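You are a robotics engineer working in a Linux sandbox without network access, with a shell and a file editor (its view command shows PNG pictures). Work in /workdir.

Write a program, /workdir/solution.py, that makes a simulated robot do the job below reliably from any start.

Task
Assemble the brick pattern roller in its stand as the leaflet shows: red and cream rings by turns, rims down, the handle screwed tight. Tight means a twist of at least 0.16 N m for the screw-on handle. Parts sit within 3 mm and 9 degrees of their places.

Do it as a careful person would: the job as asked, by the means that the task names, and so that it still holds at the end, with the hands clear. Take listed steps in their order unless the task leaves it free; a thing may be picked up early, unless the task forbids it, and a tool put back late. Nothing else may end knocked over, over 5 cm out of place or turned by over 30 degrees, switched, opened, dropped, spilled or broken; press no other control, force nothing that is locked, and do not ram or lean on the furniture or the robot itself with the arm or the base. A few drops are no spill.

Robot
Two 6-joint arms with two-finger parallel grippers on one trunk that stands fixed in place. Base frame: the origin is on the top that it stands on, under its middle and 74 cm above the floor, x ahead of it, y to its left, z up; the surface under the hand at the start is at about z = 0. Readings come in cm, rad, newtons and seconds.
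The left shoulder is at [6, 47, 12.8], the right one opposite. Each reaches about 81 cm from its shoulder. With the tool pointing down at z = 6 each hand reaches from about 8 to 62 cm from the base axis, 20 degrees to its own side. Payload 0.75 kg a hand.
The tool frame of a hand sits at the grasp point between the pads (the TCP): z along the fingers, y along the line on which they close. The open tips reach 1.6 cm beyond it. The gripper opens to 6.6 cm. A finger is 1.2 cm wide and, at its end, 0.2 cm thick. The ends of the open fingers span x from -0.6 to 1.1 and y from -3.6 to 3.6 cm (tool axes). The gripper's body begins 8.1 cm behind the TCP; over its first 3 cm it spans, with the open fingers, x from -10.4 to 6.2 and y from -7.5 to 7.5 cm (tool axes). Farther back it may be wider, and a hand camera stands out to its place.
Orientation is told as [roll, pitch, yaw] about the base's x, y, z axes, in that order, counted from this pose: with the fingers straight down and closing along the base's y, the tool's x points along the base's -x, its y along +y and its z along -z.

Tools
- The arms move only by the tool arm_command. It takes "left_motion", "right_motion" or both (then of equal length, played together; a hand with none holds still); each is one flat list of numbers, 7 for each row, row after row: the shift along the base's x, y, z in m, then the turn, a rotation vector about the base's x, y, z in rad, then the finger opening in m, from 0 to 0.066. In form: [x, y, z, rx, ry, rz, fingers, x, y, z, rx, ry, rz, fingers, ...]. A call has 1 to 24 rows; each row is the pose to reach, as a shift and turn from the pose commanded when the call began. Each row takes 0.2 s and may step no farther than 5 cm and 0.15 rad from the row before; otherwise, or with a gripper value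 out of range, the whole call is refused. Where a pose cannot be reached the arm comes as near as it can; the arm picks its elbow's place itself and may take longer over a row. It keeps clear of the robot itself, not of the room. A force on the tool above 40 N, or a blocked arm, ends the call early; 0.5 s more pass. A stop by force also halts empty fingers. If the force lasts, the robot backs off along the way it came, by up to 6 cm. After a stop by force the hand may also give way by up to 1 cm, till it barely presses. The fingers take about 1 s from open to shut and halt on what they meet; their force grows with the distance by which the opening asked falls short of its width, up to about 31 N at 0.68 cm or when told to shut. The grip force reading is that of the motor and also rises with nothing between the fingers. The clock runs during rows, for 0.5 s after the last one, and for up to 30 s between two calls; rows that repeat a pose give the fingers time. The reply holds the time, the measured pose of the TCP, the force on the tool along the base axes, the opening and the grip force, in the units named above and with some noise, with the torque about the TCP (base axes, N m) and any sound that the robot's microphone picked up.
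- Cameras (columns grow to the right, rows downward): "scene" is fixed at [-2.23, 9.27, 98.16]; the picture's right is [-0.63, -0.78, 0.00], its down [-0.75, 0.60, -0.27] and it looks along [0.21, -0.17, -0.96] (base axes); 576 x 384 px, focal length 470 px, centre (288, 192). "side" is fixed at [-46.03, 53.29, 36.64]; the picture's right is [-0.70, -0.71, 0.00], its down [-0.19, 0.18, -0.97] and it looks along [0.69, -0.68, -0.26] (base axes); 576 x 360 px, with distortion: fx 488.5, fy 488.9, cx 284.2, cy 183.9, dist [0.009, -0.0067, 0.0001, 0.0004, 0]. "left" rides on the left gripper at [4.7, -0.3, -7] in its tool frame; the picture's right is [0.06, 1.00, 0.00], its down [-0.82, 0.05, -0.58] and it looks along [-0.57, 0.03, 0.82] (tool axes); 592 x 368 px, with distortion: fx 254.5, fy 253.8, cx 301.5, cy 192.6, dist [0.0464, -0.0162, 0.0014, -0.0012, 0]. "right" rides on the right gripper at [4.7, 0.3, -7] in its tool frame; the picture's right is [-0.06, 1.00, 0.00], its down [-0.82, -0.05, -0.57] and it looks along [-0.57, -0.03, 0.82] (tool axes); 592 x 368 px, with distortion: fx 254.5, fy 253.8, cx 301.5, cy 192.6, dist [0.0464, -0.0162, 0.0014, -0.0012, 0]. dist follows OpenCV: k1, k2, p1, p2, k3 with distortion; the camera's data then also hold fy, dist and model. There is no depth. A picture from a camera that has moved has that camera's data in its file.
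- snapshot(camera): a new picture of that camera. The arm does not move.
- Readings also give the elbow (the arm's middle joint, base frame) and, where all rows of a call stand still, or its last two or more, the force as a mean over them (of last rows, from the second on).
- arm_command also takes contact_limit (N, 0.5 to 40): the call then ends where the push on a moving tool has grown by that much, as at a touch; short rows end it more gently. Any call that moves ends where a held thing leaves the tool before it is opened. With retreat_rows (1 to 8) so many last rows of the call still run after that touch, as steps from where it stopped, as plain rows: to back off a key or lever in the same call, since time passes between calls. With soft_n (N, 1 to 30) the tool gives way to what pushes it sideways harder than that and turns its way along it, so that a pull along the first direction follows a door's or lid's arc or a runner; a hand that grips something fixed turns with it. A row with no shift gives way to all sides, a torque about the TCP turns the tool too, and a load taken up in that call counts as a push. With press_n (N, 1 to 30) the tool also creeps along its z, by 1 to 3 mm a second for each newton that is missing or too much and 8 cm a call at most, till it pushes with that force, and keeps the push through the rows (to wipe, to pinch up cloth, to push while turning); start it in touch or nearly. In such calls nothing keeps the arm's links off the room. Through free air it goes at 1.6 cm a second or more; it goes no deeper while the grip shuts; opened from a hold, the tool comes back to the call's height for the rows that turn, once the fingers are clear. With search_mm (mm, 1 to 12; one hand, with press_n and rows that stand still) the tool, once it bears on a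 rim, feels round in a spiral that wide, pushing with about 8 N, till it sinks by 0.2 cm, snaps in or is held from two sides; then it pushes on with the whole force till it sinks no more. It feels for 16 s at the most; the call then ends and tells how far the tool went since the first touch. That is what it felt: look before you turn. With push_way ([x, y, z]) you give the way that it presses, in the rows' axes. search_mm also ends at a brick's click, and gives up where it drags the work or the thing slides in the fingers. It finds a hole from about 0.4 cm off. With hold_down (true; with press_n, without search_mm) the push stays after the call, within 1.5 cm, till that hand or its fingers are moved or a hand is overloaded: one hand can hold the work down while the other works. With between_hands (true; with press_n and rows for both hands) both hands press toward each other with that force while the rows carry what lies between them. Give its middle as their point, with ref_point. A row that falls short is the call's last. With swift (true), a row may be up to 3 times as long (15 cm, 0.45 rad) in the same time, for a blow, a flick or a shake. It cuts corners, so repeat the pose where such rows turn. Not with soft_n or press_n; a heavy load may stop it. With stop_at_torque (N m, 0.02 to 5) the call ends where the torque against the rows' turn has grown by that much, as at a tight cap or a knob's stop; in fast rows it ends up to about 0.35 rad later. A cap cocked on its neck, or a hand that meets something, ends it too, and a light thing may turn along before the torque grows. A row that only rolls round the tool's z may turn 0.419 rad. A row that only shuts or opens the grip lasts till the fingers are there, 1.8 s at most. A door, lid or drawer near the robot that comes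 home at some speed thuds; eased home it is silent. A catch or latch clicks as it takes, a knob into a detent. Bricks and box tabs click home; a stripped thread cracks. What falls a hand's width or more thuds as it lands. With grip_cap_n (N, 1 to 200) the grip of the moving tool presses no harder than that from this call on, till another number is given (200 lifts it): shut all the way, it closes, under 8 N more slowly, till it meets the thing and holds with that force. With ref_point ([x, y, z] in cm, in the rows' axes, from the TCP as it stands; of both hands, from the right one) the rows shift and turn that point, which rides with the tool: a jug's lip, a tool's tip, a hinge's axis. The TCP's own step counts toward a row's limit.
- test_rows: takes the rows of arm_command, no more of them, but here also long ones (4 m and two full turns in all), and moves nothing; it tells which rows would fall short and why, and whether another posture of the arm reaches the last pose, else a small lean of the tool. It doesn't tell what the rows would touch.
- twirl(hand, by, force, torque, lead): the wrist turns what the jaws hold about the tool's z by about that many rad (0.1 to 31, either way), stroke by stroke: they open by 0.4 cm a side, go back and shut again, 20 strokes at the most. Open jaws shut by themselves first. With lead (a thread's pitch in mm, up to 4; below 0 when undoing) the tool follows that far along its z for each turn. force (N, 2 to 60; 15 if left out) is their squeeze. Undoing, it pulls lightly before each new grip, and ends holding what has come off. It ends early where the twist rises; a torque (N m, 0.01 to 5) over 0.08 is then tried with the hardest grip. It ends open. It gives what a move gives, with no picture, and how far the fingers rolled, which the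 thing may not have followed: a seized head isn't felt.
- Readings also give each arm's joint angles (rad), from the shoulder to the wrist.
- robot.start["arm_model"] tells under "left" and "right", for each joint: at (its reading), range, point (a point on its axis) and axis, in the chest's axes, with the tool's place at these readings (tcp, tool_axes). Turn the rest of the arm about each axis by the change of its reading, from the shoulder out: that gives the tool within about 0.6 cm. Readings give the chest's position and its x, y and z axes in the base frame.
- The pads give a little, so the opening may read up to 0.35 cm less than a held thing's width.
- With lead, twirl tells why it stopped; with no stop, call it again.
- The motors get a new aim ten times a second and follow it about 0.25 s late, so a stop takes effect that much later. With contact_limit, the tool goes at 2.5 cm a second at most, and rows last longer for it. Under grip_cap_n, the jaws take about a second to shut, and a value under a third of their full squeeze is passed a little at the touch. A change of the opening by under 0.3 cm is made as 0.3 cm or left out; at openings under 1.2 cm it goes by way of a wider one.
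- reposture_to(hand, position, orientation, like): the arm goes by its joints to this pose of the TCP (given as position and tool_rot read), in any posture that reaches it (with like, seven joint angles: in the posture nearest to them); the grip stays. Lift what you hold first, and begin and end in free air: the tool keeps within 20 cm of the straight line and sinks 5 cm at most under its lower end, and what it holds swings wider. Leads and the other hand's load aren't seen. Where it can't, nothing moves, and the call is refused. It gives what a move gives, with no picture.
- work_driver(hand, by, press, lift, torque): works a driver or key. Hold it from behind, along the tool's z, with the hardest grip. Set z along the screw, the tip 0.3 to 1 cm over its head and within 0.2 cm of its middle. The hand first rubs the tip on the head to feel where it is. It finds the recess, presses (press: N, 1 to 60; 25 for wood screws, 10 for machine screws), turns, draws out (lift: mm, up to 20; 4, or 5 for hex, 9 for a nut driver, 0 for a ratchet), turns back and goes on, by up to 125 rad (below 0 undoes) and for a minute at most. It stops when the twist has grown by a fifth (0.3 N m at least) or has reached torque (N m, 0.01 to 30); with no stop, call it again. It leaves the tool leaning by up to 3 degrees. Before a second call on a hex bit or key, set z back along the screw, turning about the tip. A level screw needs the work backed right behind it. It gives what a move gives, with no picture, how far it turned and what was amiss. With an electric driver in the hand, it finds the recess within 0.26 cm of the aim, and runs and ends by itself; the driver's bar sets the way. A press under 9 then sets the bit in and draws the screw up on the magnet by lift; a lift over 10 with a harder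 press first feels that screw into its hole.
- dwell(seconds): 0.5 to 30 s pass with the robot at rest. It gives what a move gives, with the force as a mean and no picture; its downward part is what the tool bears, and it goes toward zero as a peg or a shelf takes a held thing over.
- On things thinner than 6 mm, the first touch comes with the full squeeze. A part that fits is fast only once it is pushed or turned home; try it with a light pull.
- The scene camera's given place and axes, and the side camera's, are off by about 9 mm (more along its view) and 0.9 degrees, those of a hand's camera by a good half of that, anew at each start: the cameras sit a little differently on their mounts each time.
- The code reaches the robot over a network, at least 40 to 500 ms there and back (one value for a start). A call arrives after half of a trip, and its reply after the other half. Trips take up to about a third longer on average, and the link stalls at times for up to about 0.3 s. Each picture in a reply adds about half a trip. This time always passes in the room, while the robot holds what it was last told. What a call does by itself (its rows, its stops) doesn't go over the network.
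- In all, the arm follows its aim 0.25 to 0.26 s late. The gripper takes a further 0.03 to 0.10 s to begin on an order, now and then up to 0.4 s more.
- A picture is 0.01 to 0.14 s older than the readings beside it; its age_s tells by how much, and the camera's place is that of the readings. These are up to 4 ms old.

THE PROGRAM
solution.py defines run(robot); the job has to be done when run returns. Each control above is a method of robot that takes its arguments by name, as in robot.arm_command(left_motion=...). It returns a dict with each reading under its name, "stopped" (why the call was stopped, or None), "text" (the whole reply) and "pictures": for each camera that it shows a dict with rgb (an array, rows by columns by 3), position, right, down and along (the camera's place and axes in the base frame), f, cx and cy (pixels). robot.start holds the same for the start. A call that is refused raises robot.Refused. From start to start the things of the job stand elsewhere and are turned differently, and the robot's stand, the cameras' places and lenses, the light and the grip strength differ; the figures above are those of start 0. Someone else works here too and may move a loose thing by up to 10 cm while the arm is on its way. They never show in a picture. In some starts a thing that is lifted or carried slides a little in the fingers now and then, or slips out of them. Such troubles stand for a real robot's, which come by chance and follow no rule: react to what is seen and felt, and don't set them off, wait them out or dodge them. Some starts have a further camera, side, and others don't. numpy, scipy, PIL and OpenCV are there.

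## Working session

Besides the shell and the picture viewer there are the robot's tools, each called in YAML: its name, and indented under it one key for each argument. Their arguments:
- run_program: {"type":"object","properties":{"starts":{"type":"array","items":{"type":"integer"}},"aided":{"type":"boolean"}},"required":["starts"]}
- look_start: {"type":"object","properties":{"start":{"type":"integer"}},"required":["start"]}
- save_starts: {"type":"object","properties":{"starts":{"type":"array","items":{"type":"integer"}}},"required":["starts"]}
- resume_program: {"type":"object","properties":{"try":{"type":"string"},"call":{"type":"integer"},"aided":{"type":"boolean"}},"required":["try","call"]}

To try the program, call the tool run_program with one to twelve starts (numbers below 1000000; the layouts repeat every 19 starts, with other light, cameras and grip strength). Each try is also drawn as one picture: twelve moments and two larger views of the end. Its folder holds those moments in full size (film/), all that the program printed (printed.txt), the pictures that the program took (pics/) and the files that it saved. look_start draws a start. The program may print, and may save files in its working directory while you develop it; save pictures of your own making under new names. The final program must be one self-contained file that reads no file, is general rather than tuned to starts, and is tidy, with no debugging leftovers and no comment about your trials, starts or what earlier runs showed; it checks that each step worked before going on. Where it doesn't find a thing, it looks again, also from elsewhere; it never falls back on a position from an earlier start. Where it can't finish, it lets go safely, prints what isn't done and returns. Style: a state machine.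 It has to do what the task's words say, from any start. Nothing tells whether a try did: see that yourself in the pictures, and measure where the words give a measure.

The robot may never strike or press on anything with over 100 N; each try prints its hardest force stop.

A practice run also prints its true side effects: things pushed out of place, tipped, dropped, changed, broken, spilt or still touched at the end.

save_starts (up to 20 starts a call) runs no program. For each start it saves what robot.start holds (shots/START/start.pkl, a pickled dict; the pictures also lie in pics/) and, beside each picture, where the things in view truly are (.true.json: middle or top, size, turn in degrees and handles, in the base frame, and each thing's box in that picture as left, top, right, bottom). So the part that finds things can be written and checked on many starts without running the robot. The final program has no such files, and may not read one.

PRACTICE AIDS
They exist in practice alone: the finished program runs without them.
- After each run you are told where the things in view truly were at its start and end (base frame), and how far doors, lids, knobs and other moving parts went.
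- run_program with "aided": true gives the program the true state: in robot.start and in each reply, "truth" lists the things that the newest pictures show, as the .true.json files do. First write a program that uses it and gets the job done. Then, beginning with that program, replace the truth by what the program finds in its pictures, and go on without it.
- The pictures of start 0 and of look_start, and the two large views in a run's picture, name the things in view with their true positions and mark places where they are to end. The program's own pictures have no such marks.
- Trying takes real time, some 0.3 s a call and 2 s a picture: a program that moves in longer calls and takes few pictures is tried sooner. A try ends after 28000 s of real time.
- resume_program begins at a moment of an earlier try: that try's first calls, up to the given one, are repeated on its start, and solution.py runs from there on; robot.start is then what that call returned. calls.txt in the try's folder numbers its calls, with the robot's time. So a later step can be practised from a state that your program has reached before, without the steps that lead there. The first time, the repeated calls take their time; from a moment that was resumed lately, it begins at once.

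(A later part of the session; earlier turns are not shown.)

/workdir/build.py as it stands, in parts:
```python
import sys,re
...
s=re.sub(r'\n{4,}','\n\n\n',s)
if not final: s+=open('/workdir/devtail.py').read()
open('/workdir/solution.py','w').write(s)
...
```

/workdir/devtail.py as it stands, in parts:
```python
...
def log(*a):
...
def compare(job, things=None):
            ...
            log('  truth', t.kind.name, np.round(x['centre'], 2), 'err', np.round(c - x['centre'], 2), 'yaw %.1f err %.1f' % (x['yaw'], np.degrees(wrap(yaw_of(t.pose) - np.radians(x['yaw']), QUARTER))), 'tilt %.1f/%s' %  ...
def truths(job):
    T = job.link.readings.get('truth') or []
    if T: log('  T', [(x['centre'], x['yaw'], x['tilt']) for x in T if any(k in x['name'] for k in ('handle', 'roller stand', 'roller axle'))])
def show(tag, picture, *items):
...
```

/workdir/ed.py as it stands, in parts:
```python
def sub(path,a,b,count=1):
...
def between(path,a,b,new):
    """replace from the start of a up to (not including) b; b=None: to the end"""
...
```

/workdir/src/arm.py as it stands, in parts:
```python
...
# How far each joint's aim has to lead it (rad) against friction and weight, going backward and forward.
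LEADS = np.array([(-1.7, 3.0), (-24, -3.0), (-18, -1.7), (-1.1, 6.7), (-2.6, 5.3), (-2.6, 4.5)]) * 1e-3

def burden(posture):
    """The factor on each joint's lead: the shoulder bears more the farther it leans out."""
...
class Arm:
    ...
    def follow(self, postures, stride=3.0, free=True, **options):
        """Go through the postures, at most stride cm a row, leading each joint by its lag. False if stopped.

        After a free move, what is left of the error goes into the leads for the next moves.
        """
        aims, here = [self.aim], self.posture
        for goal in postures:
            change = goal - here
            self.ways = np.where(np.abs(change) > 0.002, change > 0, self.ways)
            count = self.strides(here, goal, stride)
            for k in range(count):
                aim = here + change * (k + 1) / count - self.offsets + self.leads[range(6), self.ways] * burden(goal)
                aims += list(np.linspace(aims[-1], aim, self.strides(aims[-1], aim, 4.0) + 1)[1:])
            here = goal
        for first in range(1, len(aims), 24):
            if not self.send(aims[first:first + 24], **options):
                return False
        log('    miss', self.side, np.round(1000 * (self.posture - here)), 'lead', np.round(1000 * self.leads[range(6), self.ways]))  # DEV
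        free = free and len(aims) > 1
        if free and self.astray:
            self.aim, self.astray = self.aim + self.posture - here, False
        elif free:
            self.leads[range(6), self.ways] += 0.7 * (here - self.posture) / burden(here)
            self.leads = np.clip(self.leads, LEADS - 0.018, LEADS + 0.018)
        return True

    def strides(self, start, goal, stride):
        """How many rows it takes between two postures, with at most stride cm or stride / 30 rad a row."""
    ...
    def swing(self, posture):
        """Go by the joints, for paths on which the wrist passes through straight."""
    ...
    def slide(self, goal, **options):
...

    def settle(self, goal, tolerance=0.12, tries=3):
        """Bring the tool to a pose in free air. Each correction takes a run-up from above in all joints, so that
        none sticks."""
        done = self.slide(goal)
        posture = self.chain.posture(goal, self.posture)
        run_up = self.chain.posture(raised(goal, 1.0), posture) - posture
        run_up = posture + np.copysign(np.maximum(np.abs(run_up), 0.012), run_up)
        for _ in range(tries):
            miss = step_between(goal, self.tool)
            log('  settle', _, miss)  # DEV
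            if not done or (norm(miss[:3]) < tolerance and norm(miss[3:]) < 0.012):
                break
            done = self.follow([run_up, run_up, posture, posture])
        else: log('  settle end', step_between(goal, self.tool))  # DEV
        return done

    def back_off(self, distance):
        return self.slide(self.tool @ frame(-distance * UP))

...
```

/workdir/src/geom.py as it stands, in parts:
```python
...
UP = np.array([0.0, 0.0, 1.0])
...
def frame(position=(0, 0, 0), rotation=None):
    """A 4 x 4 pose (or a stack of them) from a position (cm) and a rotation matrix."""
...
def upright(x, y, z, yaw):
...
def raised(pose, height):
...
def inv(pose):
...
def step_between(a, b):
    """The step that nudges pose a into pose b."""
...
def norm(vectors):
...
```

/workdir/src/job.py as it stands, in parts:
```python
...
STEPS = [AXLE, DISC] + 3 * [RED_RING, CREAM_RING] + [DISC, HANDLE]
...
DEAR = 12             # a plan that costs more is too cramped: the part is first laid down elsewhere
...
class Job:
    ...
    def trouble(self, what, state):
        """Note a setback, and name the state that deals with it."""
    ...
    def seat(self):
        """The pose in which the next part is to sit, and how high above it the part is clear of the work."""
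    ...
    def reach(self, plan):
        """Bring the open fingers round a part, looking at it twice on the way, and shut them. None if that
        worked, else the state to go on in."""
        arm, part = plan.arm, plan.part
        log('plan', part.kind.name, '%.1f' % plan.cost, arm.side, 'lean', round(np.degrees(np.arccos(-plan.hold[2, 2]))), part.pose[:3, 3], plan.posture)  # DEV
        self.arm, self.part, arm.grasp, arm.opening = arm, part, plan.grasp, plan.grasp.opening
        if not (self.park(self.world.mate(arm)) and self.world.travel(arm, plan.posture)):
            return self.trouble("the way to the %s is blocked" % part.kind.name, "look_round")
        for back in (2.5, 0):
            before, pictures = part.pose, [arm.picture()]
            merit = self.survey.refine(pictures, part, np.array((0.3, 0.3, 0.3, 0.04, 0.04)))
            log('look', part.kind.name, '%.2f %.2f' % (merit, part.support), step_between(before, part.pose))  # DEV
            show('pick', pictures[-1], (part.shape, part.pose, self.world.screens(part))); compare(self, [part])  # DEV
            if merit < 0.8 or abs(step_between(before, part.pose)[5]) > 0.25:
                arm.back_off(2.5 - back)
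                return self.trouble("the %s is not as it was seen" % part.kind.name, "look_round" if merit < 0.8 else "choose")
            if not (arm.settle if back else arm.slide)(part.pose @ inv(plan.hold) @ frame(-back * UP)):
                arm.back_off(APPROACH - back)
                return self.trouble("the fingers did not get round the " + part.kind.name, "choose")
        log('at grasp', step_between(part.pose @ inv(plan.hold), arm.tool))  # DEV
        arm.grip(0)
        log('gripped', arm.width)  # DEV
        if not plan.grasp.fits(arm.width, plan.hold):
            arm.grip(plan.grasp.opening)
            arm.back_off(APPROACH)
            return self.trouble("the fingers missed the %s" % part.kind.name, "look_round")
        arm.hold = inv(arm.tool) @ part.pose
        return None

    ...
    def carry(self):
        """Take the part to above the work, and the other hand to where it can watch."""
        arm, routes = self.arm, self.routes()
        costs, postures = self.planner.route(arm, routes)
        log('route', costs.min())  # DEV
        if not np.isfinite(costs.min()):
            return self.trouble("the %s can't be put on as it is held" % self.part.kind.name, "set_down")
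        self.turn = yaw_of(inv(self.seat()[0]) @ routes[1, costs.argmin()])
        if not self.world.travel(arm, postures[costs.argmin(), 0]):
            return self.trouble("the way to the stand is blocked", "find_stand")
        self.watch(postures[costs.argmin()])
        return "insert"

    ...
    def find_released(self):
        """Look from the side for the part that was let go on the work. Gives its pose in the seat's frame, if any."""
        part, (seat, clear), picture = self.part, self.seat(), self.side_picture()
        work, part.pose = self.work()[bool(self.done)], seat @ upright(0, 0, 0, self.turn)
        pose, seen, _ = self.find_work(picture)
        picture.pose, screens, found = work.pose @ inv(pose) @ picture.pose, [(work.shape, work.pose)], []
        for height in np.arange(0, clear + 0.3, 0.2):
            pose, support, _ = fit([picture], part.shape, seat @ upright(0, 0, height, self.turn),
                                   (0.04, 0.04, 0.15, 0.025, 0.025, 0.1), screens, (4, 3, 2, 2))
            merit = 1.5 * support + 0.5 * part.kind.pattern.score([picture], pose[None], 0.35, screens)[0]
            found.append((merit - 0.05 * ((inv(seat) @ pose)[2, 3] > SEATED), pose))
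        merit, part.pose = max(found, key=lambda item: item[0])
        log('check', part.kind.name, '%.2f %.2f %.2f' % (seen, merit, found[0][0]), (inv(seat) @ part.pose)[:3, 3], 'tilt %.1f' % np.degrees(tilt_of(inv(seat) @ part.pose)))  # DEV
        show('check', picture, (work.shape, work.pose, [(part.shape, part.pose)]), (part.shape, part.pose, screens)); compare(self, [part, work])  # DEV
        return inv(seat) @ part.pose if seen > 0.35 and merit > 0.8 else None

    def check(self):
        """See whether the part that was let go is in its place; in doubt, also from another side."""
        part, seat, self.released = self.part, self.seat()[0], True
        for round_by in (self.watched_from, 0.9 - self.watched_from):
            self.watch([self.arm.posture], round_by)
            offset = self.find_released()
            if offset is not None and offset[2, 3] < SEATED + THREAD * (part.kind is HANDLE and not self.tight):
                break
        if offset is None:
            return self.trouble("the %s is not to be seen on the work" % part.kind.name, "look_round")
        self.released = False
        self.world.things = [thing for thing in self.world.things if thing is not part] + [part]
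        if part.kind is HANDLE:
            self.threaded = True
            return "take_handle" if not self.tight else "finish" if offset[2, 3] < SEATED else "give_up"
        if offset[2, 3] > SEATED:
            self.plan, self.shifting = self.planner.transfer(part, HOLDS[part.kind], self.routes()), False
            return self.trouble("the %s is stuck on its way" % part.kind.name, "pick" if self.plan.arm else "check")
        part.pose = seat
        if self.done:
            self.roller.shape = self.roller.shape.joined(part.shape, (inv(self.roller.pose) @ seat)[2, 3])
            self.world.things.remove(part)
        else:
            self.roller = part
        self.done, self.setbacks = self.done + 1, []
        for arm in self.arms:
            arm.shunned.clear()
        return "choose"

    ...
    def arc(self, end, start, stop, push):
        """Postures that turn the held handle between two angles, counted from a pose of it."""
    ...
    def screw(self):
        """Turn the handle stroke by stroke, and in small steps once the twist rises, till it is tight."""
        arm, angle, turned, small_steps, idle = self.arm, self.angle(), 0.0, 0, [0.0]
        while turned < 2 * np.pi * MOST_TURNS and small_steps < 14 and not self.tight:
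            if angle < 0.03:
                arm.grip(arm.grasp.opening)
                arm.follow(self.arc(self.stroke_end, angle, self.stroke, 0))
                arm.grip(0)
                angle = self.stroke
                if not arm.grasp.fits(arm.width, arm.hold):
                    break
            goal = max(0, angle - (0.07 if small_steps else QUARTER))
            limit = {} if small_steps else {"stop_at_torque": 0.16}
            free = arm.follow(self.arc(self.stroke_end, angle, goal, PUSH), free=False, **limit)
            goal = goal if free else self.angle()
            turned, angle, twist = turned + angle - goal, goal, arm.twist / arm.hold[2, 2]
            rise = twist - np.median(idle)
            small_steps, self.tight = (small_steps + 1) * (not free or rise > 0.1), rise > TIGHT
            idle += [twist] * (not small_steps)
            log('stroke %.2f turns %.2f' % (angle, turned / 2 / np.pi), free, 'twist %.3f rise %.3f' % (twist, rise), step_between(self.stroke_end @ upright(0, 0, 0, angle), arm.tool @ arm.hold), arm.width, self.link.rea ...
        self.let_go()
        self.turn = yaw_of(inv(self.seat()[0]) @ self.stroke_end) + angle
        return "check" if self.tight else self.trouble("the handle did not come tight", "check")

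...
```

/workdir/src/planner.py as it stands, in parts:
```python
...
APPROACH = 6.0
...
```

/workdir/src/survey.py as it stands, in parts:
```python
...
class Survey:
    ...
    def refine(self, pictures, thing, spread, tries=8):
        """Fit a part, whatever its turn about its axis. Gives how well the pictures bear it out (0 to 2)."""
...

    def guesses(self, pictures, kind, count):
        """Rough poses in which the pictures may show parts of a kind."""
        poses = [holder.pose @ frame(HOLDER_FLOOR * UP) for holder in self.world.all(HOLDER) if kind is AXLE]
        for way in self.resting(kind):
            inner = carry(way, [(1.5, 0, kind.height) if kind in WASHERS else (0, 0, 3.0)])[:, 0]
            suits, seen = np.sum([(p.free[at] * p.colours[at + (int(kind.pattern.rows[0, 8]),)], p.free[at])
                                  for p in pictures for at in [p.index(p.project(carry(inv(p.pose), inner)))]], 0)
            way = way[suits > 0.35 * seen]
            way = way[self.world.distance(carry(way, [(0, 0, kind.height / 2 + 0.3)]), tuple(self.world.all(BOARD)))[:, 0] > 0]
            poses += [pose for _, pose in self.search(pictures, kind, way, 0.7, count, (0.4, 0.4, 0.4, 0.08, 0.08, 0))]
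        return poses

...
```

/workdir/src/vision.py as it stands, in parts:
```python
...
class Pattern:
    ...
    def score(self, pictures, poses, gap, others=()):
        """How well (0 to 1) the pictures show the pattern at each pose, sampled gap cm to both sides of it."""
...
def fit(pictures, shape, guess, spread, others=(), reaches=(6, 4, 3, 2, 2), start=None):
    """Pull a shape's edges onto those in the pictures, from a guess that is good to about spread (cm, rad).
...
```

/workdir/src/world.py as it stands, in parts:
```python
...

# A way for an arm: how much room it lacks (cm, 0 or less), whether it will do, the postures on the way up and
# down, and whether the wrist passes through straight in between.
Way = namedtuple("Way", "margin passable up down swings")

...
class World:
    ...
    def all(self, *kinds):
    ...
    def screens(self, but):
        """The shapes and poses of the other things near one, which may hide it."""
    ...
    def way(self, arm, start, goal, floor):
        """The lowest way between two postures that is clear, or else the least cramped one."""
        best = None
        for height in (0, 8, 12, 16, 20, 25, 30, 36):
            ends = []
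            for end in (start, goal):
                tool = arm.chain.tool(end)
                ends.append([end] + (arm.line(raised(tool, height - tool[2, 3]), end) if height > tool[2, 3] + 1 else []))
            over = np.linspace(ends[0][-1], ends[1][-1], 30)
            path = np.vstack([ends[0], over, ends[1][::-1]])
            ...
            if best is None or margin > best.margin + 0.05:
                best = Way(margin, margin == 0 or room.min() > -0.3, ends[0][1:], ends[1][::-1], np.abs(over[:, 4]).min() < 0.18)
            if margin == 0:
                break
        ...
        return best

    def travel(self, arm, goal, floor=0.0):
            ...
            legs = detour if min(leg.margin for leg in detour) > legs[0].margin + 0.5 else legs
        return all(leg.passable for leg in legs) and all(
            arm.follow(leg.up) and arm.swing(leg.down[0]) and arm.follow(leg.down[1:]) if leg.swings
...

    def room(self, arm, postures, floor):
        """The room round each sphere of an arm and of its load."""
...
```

View /workdir/v/m.png

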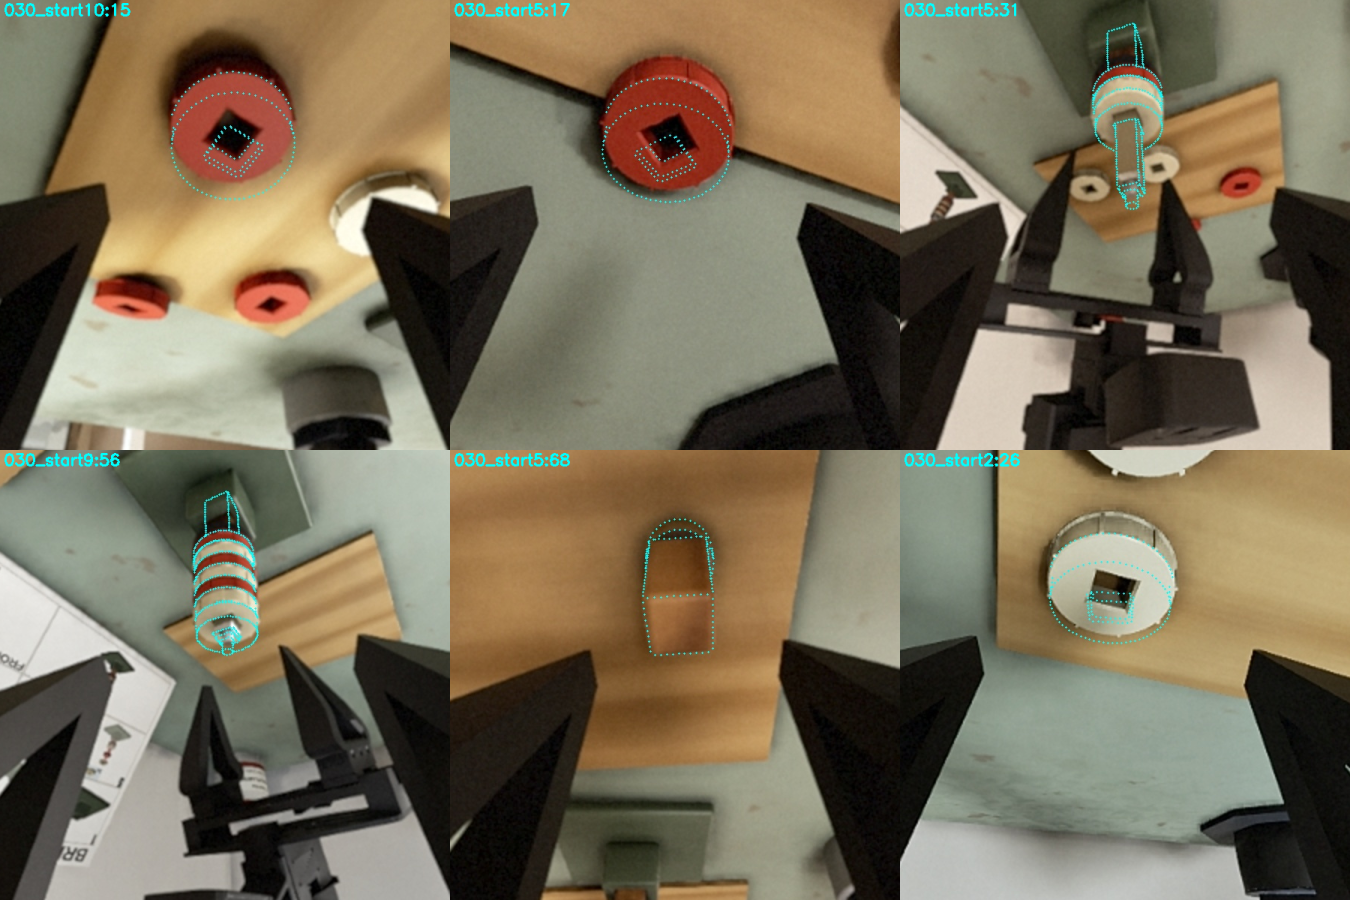

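```bash
cd /workdir; cat > e.py <<'EOF'
from ed import *
sub('src/arm.py', "[(-1.7, 3.0), (-24, -3.0), (-18, -1.7), (-1.1, 6.7), (-2.6, 5.3), (-2.6, 4.5)]", "[(-2.5, 2.5), (-24, -3.0), (-17, -0.5), (-2.0, 6.3), (-4.0, 4.5), (-3.0, 5.0)]")
sub('src/arm.py', '''        aims, here = [self.aim], self.posture
        for goal in postures:
            change = goal - here
            self.ways = np.where(np.abs(change) > 0.002, change > 0, self.ways)
            count = self.strides(here, goal, stride)
            for k in range(count):
                aim = here + change * (k + 1) / count - self.offsets + self.leads[range(6), self.ways] * burden(goal)
''', '''        aims, here, passed = [self.aim], self.posture, self.posture
        for goal in postures:
            moving = np.abs(goal - passed) > 0.002
            self.ways, passed = np.where(moving, goal > passed, self.ways), np.where(moving, goal, passed)
            for posture in np.linspace(here, goal, self.strides(here, goal, stride) + 1)[1:]:
                aim = posture - self.offsets + self.leads[range(6), self.ways] * burden(posture)
''')
between('src/arm.py', "    def settle(self", "    def back_off", '''    def settle(self, goal, tolerance, start=None):
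        """Bring the tool to a pose, within a tolerance (cm) if it can. Each correction takes a run-up in all
        joints, so that none sticks: from a start pose, or else from above. False if stopped."""
        done = self.slide(goal)
        posture = self.chain.posture(goal, self.posture)
        run_up = self.chain.posture(raised(goal, 1.0) if start is None else start, posture) - posture
        run_up = posture + np.copysign(np.maximum(np.abs(run_up), 0.012), run_up)
        for _ in range(3):
            miss = step_between(goal, self.tool)
            log('  settle', _, miss)  # DEV
            if not done or (norm(miss[:3]) < tolerance and norm(miss[3:]) < tolerance / 8):
                break
            done = self.follow([run_up]) and self.follow([posture, posture])
        else: log('  settle end', step_between(goal, self.tool))  # DEV
        return done

''')
sub('src/world.py', '''# A way for an arm: how much room it lacks (cm, 0 or less), whether it will do, the postures on the way up and
# down, and whether the wrist passes through straight in between.
Way = namedtuple("Way", "margin passable up down swings")''', '''# A way for an arm: how much room it lacks (cm, 0 or less), whether it will do, and its postures. Where the wrist
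# passes through straight, they come in two parts with a swing between them.
Way = namedtuple("Way", "margin passable before after")''')
sub('src/world.py', '''                best = Way(margin, margin == 0 or room.min() > -0.3, ends[0][1:], ends[1][::-1], np.abs(over[:, 4]).min() < 0.18)
''', '''                before, after, bend = ends[0][1:], ends[1][::-1], np.abs(over[:, 4])
                if bend.min() < 0.18:
                    first, last = over[bend < 0.35][[0, -1]]
                    before, after = before + [first], [last] + after
                else:
                    before, after = before + after, []
                best = Way(margin, margin == 0 or room.min() > -0.3, before, after)
''')
between('src/world.py', "        return all(leg.passable for leg in legs)", "    def room(self", '''        done = all(leg.passable for leg in legs)
        for leg in legs:
            done = done and arm.follow(leg.before) and (not leg.after or arm.swing(leg.after[0]) and arm.follow(leg.after[1:]))
            arm.leads = LEADS.copy()
        arm.shunned += [goal] * (not done)
        return done

''')
sub('src/survey.py', '''    def guesses(self''', '''    def confirm(self, picture, thing):
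        """Fit a part in a near picture, where it is thought to be or else round there. Gives the merit."""
        guess, found = thing.pose, []
        for spread, tries in (((0.3, 0.3, 0.3, 0.04, 0.04), 8), ((0.7, 0.7, 0.5, 0.08, 0.08), 36)):
            thing.pose = guess
            found.append((self.refine([picture], thing, spread, tries), thing.pose))
            if found[-1][0] > 1.25:
                break
        merit, thing.pose = max(found, key=lambda item: item[0])
        return merit

    def guesses(self''')
between('src/job.py', "        for back in (2.5, 0):", "        log('at grasp'", '''        for back in (2.5, 0):
            before, picture = part.pose, arm.picture()
            merit = self.survey.confirm(picture, part)
            log('look', part.kind.name, '%.2f %.2f' % (merit, part.support), step_between(before, part.pose))  # DEV
            show('pick', picture, (part.shape, part.pose, self.world.screens(part))); compare(self, [part])  # DEV
            if merit < 0.9 or abs(step_between(before, part.pose)[5]) > 0.25:
                arm.back_off(2.5 - back)
                return self.trouble("the %s is not as it was seen" % part.kind.name, "look_round" if merit < 0.9 else "choose")
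            goal = part.pose @ inv(plan.hold) @ frame(-back * UP)
            if not arm.settle(goal, 0.3, goal @ frame(-UP)):
                arm.back_off(APPROACH - back)
                return self.trouble("the fingers did not get round the " + part.kind.name, "choose")
''')
sub('src/job.py', "        if not np.isfinite(costs.min()):\n            return self.trouble(\"the %s can't", "        if costs.min() > DEAR:\n            return self.trouble(\"the %s can't")
sub('src/job.py', '''                arm.follow(self.arc(self.stroke_end, angle, self.stroke, 0))
''', '''                arm.follow(self.arc(self.stroke_end, angle, self.stroke - 0.1, 0))
                arm.settle(self.stroke_end @ upright(0, 0, 0, self.stroke) @ inv(arm.hold), 0.35)
''')
sub('src/job.py', '''        self.done, self.setbacks = self.done + 1, []
''', '''        self.done, self.setbacks = self.done + 1, []
        null_merit(self)  # DEV
''')
sub('src/job.py', '''        merit, part.pose = max(found, key=lambda item: item[0])
''', '''        merit, part.pose = max(found, key=lambda item: item[0])
        _last[0] = picture  # DEV
''')
sub('devtail.py', "def truths(job):", '''_last = [None]
def null_merit(job):
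    kind, (seat, clear), w, out = STEPS[job.done], job.seat(), job.roller, []
    for h in np.arange(0, clear + 0.3, 0.2):
        p, s, _ = fit([_last[0]], kind.shape, seat @ upright(0, 0, h, 0), (0.04, 0.04, 0.15, 0.025, 0.025, 0.1), [(w.shape, w.pose)], (4, 3, 2, 2))
        out.append(1.5 * s + 0.5 * kind.pattern.score([_last[0]], p[None], 0.35, [(w.shape, w.pose)])[0])
    log('null', kind.name, '%.2f %.2f' % (out[0], max(out)), 0.2 * int(np.argmax(out)))
def truths(job):''')
EOF
python e.py; python build.py
```

```text
1896 lines
```

run_program:
  starts: [11,12,13,14,15,16,17,18]
  aided: true

```text
start 11: the program ran to its end; ended at 808 s after 534 calls; force stops 0; side effects: none; picture: runs/031_start11/film.png
truly, at the start (base frame, cm): roller stand middle [17.5, -3.8, 2.5], turned -76.0 degrees; roller axle middle [43.1, -32.5, 1.4], turned -98.0 degrees; end disc middle [11.5, -19.0, 1.3], turned -90.0 degrees; red pattern ring middle [10.5, 18.8, 1.4], turned 4.0 degrees; cream pattern ring middle [19.8, 12.3, 1.4], turned -92.0 degrees; red pattern ring middle [11.3, 12.5, 1.4], turned -92.0 degrees; cream pattern ring middle [27.0, 24.8, 1.4], turned 122.0 degrees; red pattern ring middle [18.9, 26.9, 1.2], turned 96.0 degrees; cream pattern ring middle [29.6, 12.2, 1.4], turned 82.0 degrees; end disc middle [25.5, -19.0, 1.3], turned -90.0 degrees; screw-on handle middle [11.5, -28.0, 3.6], turned -90.0 degrees; roller leaflet middle [48.0, -2.9, 13.3], turned -91.0 degrees; axle parts board middle [19.5, -23.5, 1.9], turned -90.0 degrees; ring parts board middle [20.0, 16.8, 0.4], turned -92.0 degrees; grey trial tile middle [51.0, -41.7, 0.4], turned -98.0 degrees
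truly, at the end (base frame, cm): roller stand middle [17.5, -3.8, 2.5], turned -76.0 degrees; roller axle middle [17.5, -3.8, 9.1], turned 12.0 degrees; end disc middle [17.5, -3.8, 15.1], turned -81.0 degrees; red pattern ring middle [17.5, -3.8, 13.0], turned 10.0 degrees; cream pattern ring middle [17.5, -3.8, 14.1], turned -80.0 degrees; red pattern ring middle [17.5, -3.7, 8.6], turned -79.0 degrees; cream pattern ring middle [17.5, -3.7, 9.7], turned 101.0 degrees; red pattern ring middle [17.5, -3.7, 10.8], turned -169.0 degrees; cream pattern ring middle [17.5, -3.8, 11.9], turned 100.0 degrees; end disc middle [17.5, -3.8, 7.6], turned 11.0 degrees; screw-on handle middle [17.5, -3.8, 18.3], turned 42.0 degrees; axle parts board middle [19.4, -23.5, 1.9], turned -90.0 degrees; sealed plaster tub middle [48.5, 56.5, 6.4], turned -75.0 degrees; ring parts board middle [20.0, 16.8, 0.4], turned -92.0 degrees; grey trial tile middle [51.0, -41.7, 0.4], turned -98.0 degrees; red trial tile middle [51.0, -58.5, 0.4], turned -84.0 degrees
The roller is assembled, and its handle is tight.

start 12: the program ran to its end; ended at 435 s after 229 calls; force stops 0; side effects: none; picture: runs/031_start12/film.png
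truly, at the start (base frame, cm): roller stand middle [23.0, -9.5, 2.5], turned -80.0 degrees; roller axle middle [43.8, -29.1, 5.5], turned 177.0 degrees; end disc middle [16.5, -24.0, 1.3], turned -90.0 degrees; red pattern ring middle [16.0, 16.0, 1.4], turned -90.0 degrees; cream pattern ring middle [24.5, 7.0, 1.4], turned -90.0 degrees; red pattern ring middle [15.0, 9.1, 1.4], turned 134.0 degrees; cream pattern ring middle [32.4, 18.0, 1.4], turned -59.0 degrees; red pattern ring middle [24.5, 16.0, 1.4], turned -90.0 degrees; cream pattern ring middle [35.6, 9.1, 1.4], turned 66.0 degrees; end disc middle [30.5, -24.0, 1.3], turned -90.0 degrees; screw-on handle middle [16.5, -33.0, 3.6], turned -90.0 degrees; ring parts board middle [24.5, 11.5, 0.4], turned -90.0 degrees; roller leaflet middle [52.4, -7.9, 13.3], turned -86.0 degrees; axle parts board middle [24.5, -28.5, 1.9], turned -90.0 degrees; grey trial tile middle [56.0, -46.5, 0.4], turned -99.0 degrees
truly, at the end (base frame, cm): roller stand middle [23.0, -9.5, 2.5], turned -80.0 degrees; roller axle middle [37.9, -44.7, 1.3], turned -30.0 degrees; end disc middle [16.5, -24.0, 1.3], turned -90.0 degrees; red pattern ring middle [16.0, 16.0, 1.4], turned -90.0 degrees; cream pattern ring middle [24.5, 7.0, 1.4], turned -90.0 degrees; red pattern ring middle [15.0, 9.1, 1.4], turned 134.0 degrees; cream pattern ring middle [32.4, 18.0, 1.4], turned -59.0 degrees; red pattern ring middle [24.5, 16.0, 1.4], turned -90.0 degrees; cream pattern ring middle [35.6, 9.1, 1.4], turned 66.0 degrees; end disc middle [30.5, -24.0, 1.3], turned -90.0 degrees; screw-on handle middle [16.5, -33.0, 3.6], turned -90.0 degrees; axle parts board middle [24.5, -28.5, 1.9], turned -90.0 degrees; ring parts board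 middle [24.5, 11.5, 0.4], turned -90.0 degrees; grey trial tile middle [56.0, -46.5, 0.4], turned -99.0 degrees
Stopped: the axle did not go on. Not done: put on the axle, put on the end disc, put on the red ring, put on the cream ring, put on the red ring, put on the cream ring, put on the red ring, put on the cream ring, put on the end disc, put on the handle, screw the handle tight.

start 13: the program ran to its end; ended at 921 s after 518 calls; force stops 0; side effects: none; picture: runs/031_start13/film.png
truly, at the start (base frame, cm): roller stand middle [18.2, -4.8, 2.5], turned -92.0 degrees; roller axle middle [44.1, -30.4, 1.3], turned -79.0 degrees; end disc middle [11.5, -19.0, 1.3], turned -90.0 degrees; red pattern ring middle [11.0, 21.0, 1.4], turned -90.0 degrees; cream pattern ring middle [24.2, 12.4, 1.4], turned -25.0 degrees; red pattern ring middle [11.8, 14.4, 1.4], turned 22.0 degrees; cream pattern ring middle [31.1, 22.9, 1.4], turned -55.0 degrees; red pattern ring middle [22.0, 24.9, 1.4], turned -26.0 degrees; cream pattern ring middle [33.0, 12.3, 1.2], turned 74.0 degrees; end disc middle [25.5, -19.0, 1.3], turned -90.0 degrees; screw-on handle middle [11.5, -28.0, 3.6], turned -90.0 degrees; roller leaflet middle [48.5, -4.7, 13.3], turned -89.0 degrees; ring parts board middle [19.5, 16.5, 0.4], turned -90.0 degrees; axle parts board middle [19.5, -23.5, 1.9], turned -90.0 degrees; grey trial tile middle [51.0, -41.5, 0.4], turned -99.0 degrees
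truly, at the end (base frame, cm): roller stand middle [18.2, -4.8, 2.5], turned -92.0 degrees; roller axle middle [18.2, -4.8, 9.1], turned 86.0 degrees; end disc middle [18.2, -4.8, 7.6], turned -95.0 degrees; red pattern ring middle [18.2, -4.8, 13.0], turned -6.0 degrees; cream pattern ring middle [18.2, -4.7, 14.1], turned -7.0 degrees; red pattern ring middle [18.3, -4.8, 10.8], turned 84.0 degrees; cream pattern ring middle [18.2, -4.7, 11.9], turned -96.0 degrees; red pattern ring middle [18.3, -4.8, 8.6], turned -5.0 degrees; cream pattern ring middle [18.3, -4.8, 9.7], turned -96.0 degrees; end disc middle [18.2, -4.8, 15.1], turned 173.0 degrees; screw-on handle middle [18.2, -4.8, 18.3], turned -31.0 degrees; axle parts board middle [19.5, -23.5, 1.9], turned -90.0 degrees; sealed plaster tub middle [48.5, 56.5, 6.4], turned -75.0 degrees; grey trial tile middle [51.0, -41.5, 0.4], turned -99.0 degrees; ring parts board middle [19.5, 16.5, 0.4], turned -90.0 degrees; red trial tile middle [51.0, -58.5, 0.4], turned -84.0 degrees
The roller is assembled, and its handle is tight.

start 14: the program ran to its end; ended at 999 s after 602 calls; force stops 0; side effects: none; picture: runs/031_start14/film.png
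truly, at the start (base frame, cm): roller stand middle [16.1, -3.1, 2.5], turned -99.0 degrees; roller axle middle [24.9, -27.9, 8.3], turned -88.0 degrees; end disc middle [10.6, -19.8, 1.3], turned -88.0 degrees; red pattern ring middle [13.6, 20.6, 1.4], turned -77.0 degrees; cream pattern ring middle [19.8, 13.2, 1.4], turned -92.0 degrees; red pattern ring middle [11.3, 13.6, 1.4], turned -92.0 degrees; cream pattern ring middle [28.6, 21.9, 1.4], turned -92.0 degrees; red pattern ring middle [20.6, 20.0, 1.4], turned -178.0 degrees; cream pattern ring middle [32.7, 14.0, 1.4], turned 65.0 degrees; end disc middle [32.4, -23.5, 1.1], turned -83.0 degrees; screw-on handle middle [10.9, -28.8, 3.6], turned -88.0 degrees; roller leaflet middle [47.5, -4.1, 13.3], turned -89.0 degrees; ring parts board middle [20.0, 17.7, 0.4], turned -92.0 degrees; axle parts board middle [18.8, -24.1, 1.9], turned -88.0 degrees; grey trial tile middle [51.0, -41.5, 0.4], turned -99.0 degrees
truly, at the end (base frame, cm): roller stand middle [16.1, -3.0, 2.5], turned -99.0 degrees; roller axle middle [16.1, -3.1, 9.1], turned 80.0 degrees; end disc middle [16.1, -3.1, 15.1], turned 166.0 degrees; red pattern ring middle [16.1, -3.1, 13.0], turned -13.0 degrees; cream pattern ring middle [16.0, -3.1, 11.9], turned -13.0 degrees; red pattern ring middle [16.1, -3.1, 8.6], turned -101.0 degrees; cream pattern ring middle [16.0, -3.0, 9.7], turned -102.0 degrees; red pattern ring middle [16.1, -3.0, 10.8], turned 168.0 degrees; cream pattern ring middle [16.1, -3.1, 14.1], turned 167.0 degrees; end disc middle [16.1, -3.0, 7.6], turned 79.0 degrees; screw-on handle middle [16.1, -3.1, 18.3], turned -68.0 degrees; axle parts board middle [18.7, -24.2, 1.9], turned -88.0 degrees; sealed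 plaster tub middle [48.5, 56.5, 6.4], turned -75.0 degrees; grey trial tile middle [51.0, -41.5, 0.4], turned -99.0 degrees; ring parts board middle [19.9, 17.7, 0.4], turned -92.0 degrees; red trial tile middle [51.0, -58.5, 0.4], turned -84.0 degrees
The roller is assembled, and its handle is tight.

start 15: the program ran to its end; ended at 1033 s after 555 calls; force stops 0; side effects: none; picture: runs/031_start15/film.png
truly, at the start (base frame, cm): roller stand middle [15.6, -0.6, 2.5], turned -92.0 degrees; roller axle middle [38.4, -19.6, 5.8], turned -87.0 degrees; end disc middle [10.8, -14.8, 1.3], turned -88.0 degrees; red pattern ring middle [9.4, 24.2, 1.4], turned 136.0 degrees; cream pattern ring middle [22.4, 17.9, 1.4], turned -15.0 degrees; red pattern ring middle [11.0, 17.0, 1.4], turned -90.0 degrees; cream pattern ring middle [24.7, 28.8, 1.4], turned -70.0 degrees; red pattern ring middle [17.8, 27.6, 1.4], turned 100.0 degrees; cream pattern ring middle [30.8, 21.3, 1.4], turned 103.0 degrees; end disc middle [24.8, -14.3, 1.3], turned -88.0 degrees; screw-on handle middle [11.1, -23.8, 3.6], turned -88.0 degrees; roller leaflet middle [47.4, 0.3, 13.3], turned -89.0 degrees; ring parts board middle [19.5, 21.5, 0.4], turned -90.0 degrees; axle parts board middle [18.9, -19.0, 1.9], turned -88.0 degrees; sealed plaster tub middle [48.5, 61.5, 6.4], turned -75.0 degrees; grey trial tile middle [51.0, -36.5, 0.4], turned -99.0 degrees
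truly, at the end (base frame, cm): roller stand middle [15.6, -0.6, 2.5], turned -92.0 degrees; roller axle middle [15.6, -0.6, 9.1], turned 86.0 degrees; end disc middle [15.6, -0.6, 15.1], turned -97.0 degrees; red pattern ring middle [15.6, -0.6, 13.0], turned 174.0 degrees; cream pattern ring middle [15.6, -0.6, 14.1], turned 83.0 degrees; red pattern ring middle [15.6, -0.6, 8.6], turned -95.0 degrees; cream pattern ring middle [15.6, -0.6, 9.7], turned -95.0 degrees; red pattern ring middle [15.6, -0.6, 10.8], turned 84.0 degrees; cream pattern ring middle [15.6, -0.6, 11.9], turned -96.0 degrees; end disc middle [15.6, -0.6, 7.6], turned -94.0 degrees; screw-on handle middle [15.6, -0.6, 18.3], turned -12.0 degrees; ring parts board middle [19.5, 21.5, 0.4], turned -90.0 degrees; axle parts board middle [18.9, -19.0, 1.9], turned -88.0 degrees; sealed plaster tub middle [48.5, 61.5, 6.4], turned -75.0 degrees; grey trial tile middle [51.0, -36.5, 0.4], turned -99.0 degrees; red trial tile middle [51.0, -53.5, 0.4], turned -84.0 degrees
The roller is assembled, and its handle is tight.

start 16: the program ran to its end; ended at 1069 s after 662 calls; force stops 0; side effects: none; picture: runs/031_start16/film.png
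truly, at the start (base frame, cm): roller stand middle [15.6, 2.0, 2.5], turned -83.0 degrees; roller axle middle [32.9, -38.9, 1.3], turned 2.0 degrees; end disc middle [11.5, -14.0, 1.3], turned -90.0 degrees; red pattern ring middle [11.0, 26.0, 1.4], turned -90.0 degrees; cream pattern ring middle [21.2, 16.9, 1.4], turned 8.0 degrees; red pattern ring middle [9.4, 19.1, 1.4], turned -141.0 degrees; cream pattern ring middle [29.6, 26.5, 1.4], turned 24.0 degrees; red pattern ring middle [18.8, 28.5, 1.4], turned 17.0 degrees; cream pattern ring middle [31.4, 18.5, 1.4], turned 166.0 degrees; end disc middle [25.5, -14.0, 1.3], turned -90.0 degrees; screw-on handle middle [11.5, -23.0, 3.6], turned -90.0 degrees; roller leaflet middle [46.5, 6.8, 13.3], turned -93.0 degrees; axle parts board middle [19.5, -18.5, 1.9], turned -90.0 degrees; ring parts board middle [19.5, 21.5, 0.4], turned -90.0 degrees; grey trial tile middle [51.0, -36.5, 0.4], turned -99.0 degrees
truly, at the end (base frame, cm): roller stand middle [15.6, 2.0, 2.5], turned -83.0 degrees; roller axle middle [15.6, 2.0, 9.1], turned -175.0 degrees; end disc middle [15.6, 2.0, 15.1], turned -178.0 degrees; red pattern ring middle [15.6, 2.0, 13.0], turned -87.0 degrees; cream pattern ring middle [15.6, 2.0, 11.9], turned 3.0 degrees; red pattern ring middle [15.6, 2.0, 10.8], turned -177.0 degrees; cream pattern ring middle [15.6, 2.0, 14.1], turned 2.0 degrees; red pattern ring middle [15.6, 2.0, 8.6], turned 5.0 degrees; cream pattern ring middle [15.6, 2.0, 9.7], turned 94.0 degrees; end disc middle [15.6, 2.0, 7.6], turned -176.0 degrees; screw-on handle middle [15.6, 2.0, 18.3], turned -33.0 degrees; ring parts board middle [19.5, 21.5, 0.4], turned -90.0 degrees; axle parts board middle [19.5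, -18.5, 1.9], turned -90.0 degrees; sealed plaster tub middle [48.5, 61.5, 6.4], turned -75.0 degrees; grey trial tile middle [51.0, -36.5, 0.4], turned -99.0 degrees; red trial tile middle [51.0, -53.5, 0.4], turned -84.0 degrees
The roller is assembled, and its handle is tight.

start 17: the program ran to its end; ended at 1325 s after 814 calls; force stops 0; side effects: none; picture: runs/031_start17/film.png
truly, at the start (base frame, cm): roller stand middle [17.4, -4.2, 2.5], turned -95.0 degrees; roller axle middle [38.6, -19.4, 6.1], turned -2.0 degrees; end disc middle [11.5, -19.0, 1.3], turned -90.0 degrees; red pattern ring middle [5.8, 22.2, 1.2], turned 100.0 degrees; cream pattern ring middle [20.9, 16.0, 1.4], turned 114.0 degrees; red pattern ring middle [10.8, 13.9, 1.4], turned 39.0 degrees; cream pattern ring middle [27.6, 25.4, 1.4], turned 99.0 degrees; red pattern ring middle [20.2, 27.1, 1.1], turned 60.0 degrees; cream pattern ring middle [28.0, 12.0, 1.4], turned -90.0 degrees; end disc middle [25.5, -19.0, 1.3], turned -90.0 degrees; screw-on handle middle [11.5, -28.0, 3.6], turned -90.0 degrees; roller leaflet middle [47.6, -9.3, 13.3], turned -91.0 degrees; axle parts board middle [19.5, -23.5, 1.9], turned -90.0 degrees; ring parts board middle [19.5, 16.5, 0.4], turned -90.0 degrees; grey trial tile middle [51.0, -41.5, 0.4], turned -99.0 degrees
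truly, at the end (base frame, cm): roller stand middle [17.4, -4.2, 2.5], turned -95.0 degrees; roller axle middle [17.4, -4.2, 9.1], turned 175.0 degrees; end disc middle [17.4, -4.2, 15.1], turned -95.0 degrees; red pattern ring middle [17.4, -4.2, 13.0], turned 175.0 degrees; cream pattern ring middle [17.4, -4.2, 14.1], turned 175.0 degrees; red pattern ring middle [17.4, -4.2, 10.8], turned 85.0 degrees; cream pattern ring middle [17.4, -4.2, 9.7], turned 85.0 degrees; red pattern ring middle [17.4, -4.2, 8.6], turned 174.0 degrees; cream pattern ring middle [17.4, -4.2, 11.9], turned -95.0 degrees; end disc middle [17.4, -4.2, 7.6], turned -95.0 degrees; screw-on handle middle [7.8, -2.8, 1.3], turned 60.0 degrees; axle parts board middle [19.5, -23.5, 1.9], turned -90.0 degrees; sealed plaster tub middle [48.5, 56.5, 6.4], turned -75.0 degrees; grey trial tile middle [51.0, -41.5, 0.4], turned -99.0 degrees; ring parts board middle [19.5, 16.5, 0.4], turned -90.0 degrees; red trial tile middle [51.0, -58.5, 0.4], turned -84.0 degrees
Stopped: no handle is within sight and reach. Not done: put on the handle, screw the handle tight.

start 18: the program ran to its end; ended at 1131 s after 544 calls; force stops 0; side effects: none; picture: runs/031_start18/film.png
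truly, at the start (base frame, cm): roller stand middle [16.7, 2.2, 2.5], turned -89.0 degrees; roller axle middle [25.5, -22.5, 8.3], turned -90.0 degrees; end disc middle [33.3, -13.3, 1.1], turned 0.0 degrees; red pattern ring middle [7.4, 25.9, 1.4], turned -180.0 degrees; cream pattern ring middle [23.0, 20.3, 1.4], turned -40.0 degrees; red pattern ring middle [11.0, 17.0, 1.4], turned -90.0 degrees; cream pattern ring middle [27.0, 31.3, 1.3], turned 71.0 degrees; red pattern ring middle [19.3, 28.8, 1.4], turned 72.0 degrees; cream pattern ring middle [32.4, 16.9, 1.4], turned 176.0 degrees; end disc middle [25.5, -14.0, 1.3], turned -90.0 degrees; screw-on handle middle [11.5, -23.0, 3.6], turned -90.0 degrees; roller leaflet middle [47.9, 0.0, 13.3], turned -88.0 degrees; axle parts board middle [19.5, -18.5, 1.9], turned -90.0 degrees; ring parts board middle [19.5, 21.5, 0.4], turned -90.0 degrees; grey trial tile middle [51.0, -36.5, 0.4], turned -99.0 degrees; sealed plaster tub middle [48.5, 61.5, 6.4], turned -75.0 degrees
truly, at the end (base frame, cm): roller stand middle [16.7, 2.2, 2.5], turned -89.0 degrees; roller axle middle [16.7, 2.2, 9.1], turned 179.0 degrees; end disc middle [16.7, 2.2, 7.7], turned 179.0 degrees; red pattern ring middle [16.7, 2.2, 8.6], turned 179.0 degrees; cream pattern ring middle [16.7, 2.2, 11.9], turned 88.0 degrees; red pattern ring middle [16.7, 2.2, 13.0], turned -93.0 degrees; cream pattern ring middle [16.7, 2.2, 9.7], turned 178.0 degrees; red pattern ring middle [16.7, 2.2, 10.8], turned 88.0 degrees; cream pattern ring middle [16.7, 2.2, 14.1], turned -3.0 degrees; end disc middle [16.7, 2.2, 15.1], turned -94.0 degrees; screw-on handle middle [16.7, 2.2, 18.3], turned -28.0 degrees; ring parts board middle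 [19.5, 21.5, 0.4], turned -90.0 degrees; axle parts board middle [19.5, -18.5, 1.9], turned -90.0 degrees; sealed plaster tub middle [48.5, 61.5, 6.4], turned -75.0 degrees; grey trial tile middle [51.0, -36.5, 0.4], turned -99.0 degrees; red trial tile middle [51.0, -53.5, 0.4], turned -84.0 degrees
The roller is assembled, and its handle is tight.
```

```bash
cd /workdir; python s.py 031; python g.py 031
```

```text
== 031_start11 808 real time 685 cpu 77
   100 the axle lay awkwardly -> set_down
   794 stroke 0.66 turns 5.72 True twist 0.550 rise 0.514 [ 0.164 25
   low: look [1.12, 1.17, 1.19] hand [0.59, 0.62, 0.62] check [1.09, 1.12, 1.14] work [0.0, 0.4, 0.57] borne [0.25, 0.52, 0.58]
== 031_start12 434 real time 382 cpu 61
   150 the axle did not go on -> carry
   153 REFUSED reposture_to it found no way there; nothing moved {'hand': 'right', 'position': [37.72250044646001, -12.09404887880066
   153 the way to the stand is blocked -> find_stand
   206 the axle did not go on -> carry
   209 REFUSED reposture_to it found no way there; nothing moved {'hand': 'right', 'position': [38.10430580759758, -12.04215386943182
   209 the way to the stand is blocked -> find_stand
   250 the axle did not go on -> carry
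   254 REFUSED reposture_to it found no way there; nothing moved {'hand': 'right', 'position': [39.8448799855356, -13.574346358562142
   254 the way to the stand is blocked -> find_stand
   296 the axle did not go on -> carry
   301 REFUSED reposture_to it found no way there; nothing moved {'hand': 'right', 'position': [39.51540886316863, -13.88737721579957
   301 the way to the stand is blocked -> find_stand
   ... 16 400 TROUBLE the axle did not go on -> carry
   low: look [1.33, 1.38] hand [0.55, 0.55, 0.56] check [] work [0.0, 0.0, 0.0] borne [0.4, 0.54, 0.55]
== 031_start13 921 real time 719 cpu 77
   116 the axle lay awkwardly -> set_down
   906 stroke 2.01 turns 5.66 True twist 0.342 rise 0.293 [ 0.086 25
   low: look [1.18, 1.2, 1.22] hand [0.64, 0.64, 0.64] check [1.18, 1.21, 1.23] work [0.0, 0.41, 0.58] borne [0.3, 0.56, 0.57]
== 031_start14 999 real time 794 cpu 89
   986   right OOR: row 1 (row 1: the arm can't take that pose from this posture; short by 0.0 cm and 0.052 rad)
   984 stroke 0.03 turns 5.80 True twist 0.381 rise 0.365 [-0.091 29
   low: look [1.09, 1.15, 1.19] hand [0.62, 0.63, 0.63] check [1.13, 1.18, 1.18] work [0.55, 0.59, 0.63] borne [0.61, 0.62, 0.62]
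== 031_start15 1033 real time 815 cpu 69
   1016 stroke 0.00 turns 5.66 True twist 0.342 rise 0.286 [-0.10 24
   low: look [1.12, 1.22, 1.23] hand [0.61, 0.62, 0.64] check [1.02, 1.08, 1.14] work [0.0, 0.0, 0.58] borne [0.52, 0.55, 0.56]
== 031_start16 1068 real time 834 cpu 84
   104 the axle is not as it was seen -> choose
   154 the axle did not go on -> carry
   157 REFUSED reposture_to it found no way there; nothing moved {'hand': 'right', 'position': [17.075095896694172, 2.572960788832837
   157 the way to the stand is blocked -> find_stand
   324 the cream ring is not as it was seen -> look_round
   536 the cream ring did not go on -> carry
   1053 stroke 0.15 turns 5.66 True twist 0.351 rise 0.317 [ 0.03 25
   low: look [0.3, 1.21, 1.3] hand [0.59, 0.64, 0.67] check [1.03, 1.1, 1.17] work [0.0, 0.0, 0.0] borne [0.55, 0.58, 0.61]
== 031_start17 1325 real time 1001 cpu 189
   544   heard: thud
   556 the handle is not to be seen on the work -> look_round
   627 no handle is within sight and reach -> look_round
   710 no handle is within sight and reach -> look_round
   791 no handle is within sight and reach -> look_round
   868 no handle is within sight and reach -> look_round
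   943 no handle is within sight and reach -> look_round
   1019 no handle is within sight and reach -> look_round
   1091 no handle is within sight and reach -> look_round
   1174 no handle is within sight and reach -> look_round
   1252 no handle is within sight and reach -> look_round
   1325 no handle is within sight and reach -> look_round
   low: look [1.06, 1.09, 1.11] hand [0.63, 0.65, 0.67] check [0.27, 0.39, 1.09] work [0.0, 0.33, 0.62] borne [0.49, 0.59, 0.63]
== 031_start18 1131 real time 849 cpu 66
   1112 stroke 0.22 turns 5.63 True twist 0.344 rise 0.315 [ 0.02 25
   low: look [1.21, 1.27, 1.3] hand [0.7, 0.7, 0.71] check [1.1, 1.19, 1.19] work [0.58, 0.65, 0.66] borne [0.65, 0.66, 0.69]
at grasp 79 mean [ 0.    0.01 -0.03] sd [0.08 0.07 0.07] pct z [-0.2  -0.2  -0.11 -0.02  0.06  0.15] pct xy [0.08 0.17 0.22 0.26]
settle end 73 mean [-0.02 -0.   -0.01] sd [0.12 0.1  0.09] pct z [-0.27 -0.15 -0.12  0.    0.11  0.18] pct xy [0.11 0.23 0.38 0.4 ]
settle 0 426 mean [ 0.02  0.   -0.03] sd [0.09 0.07 0.1 ] pct z [-0.38 -0.23 -0.15 -0.02  0.09  0.32] pct xy [0.09 0.18 0.25 0.39]
```

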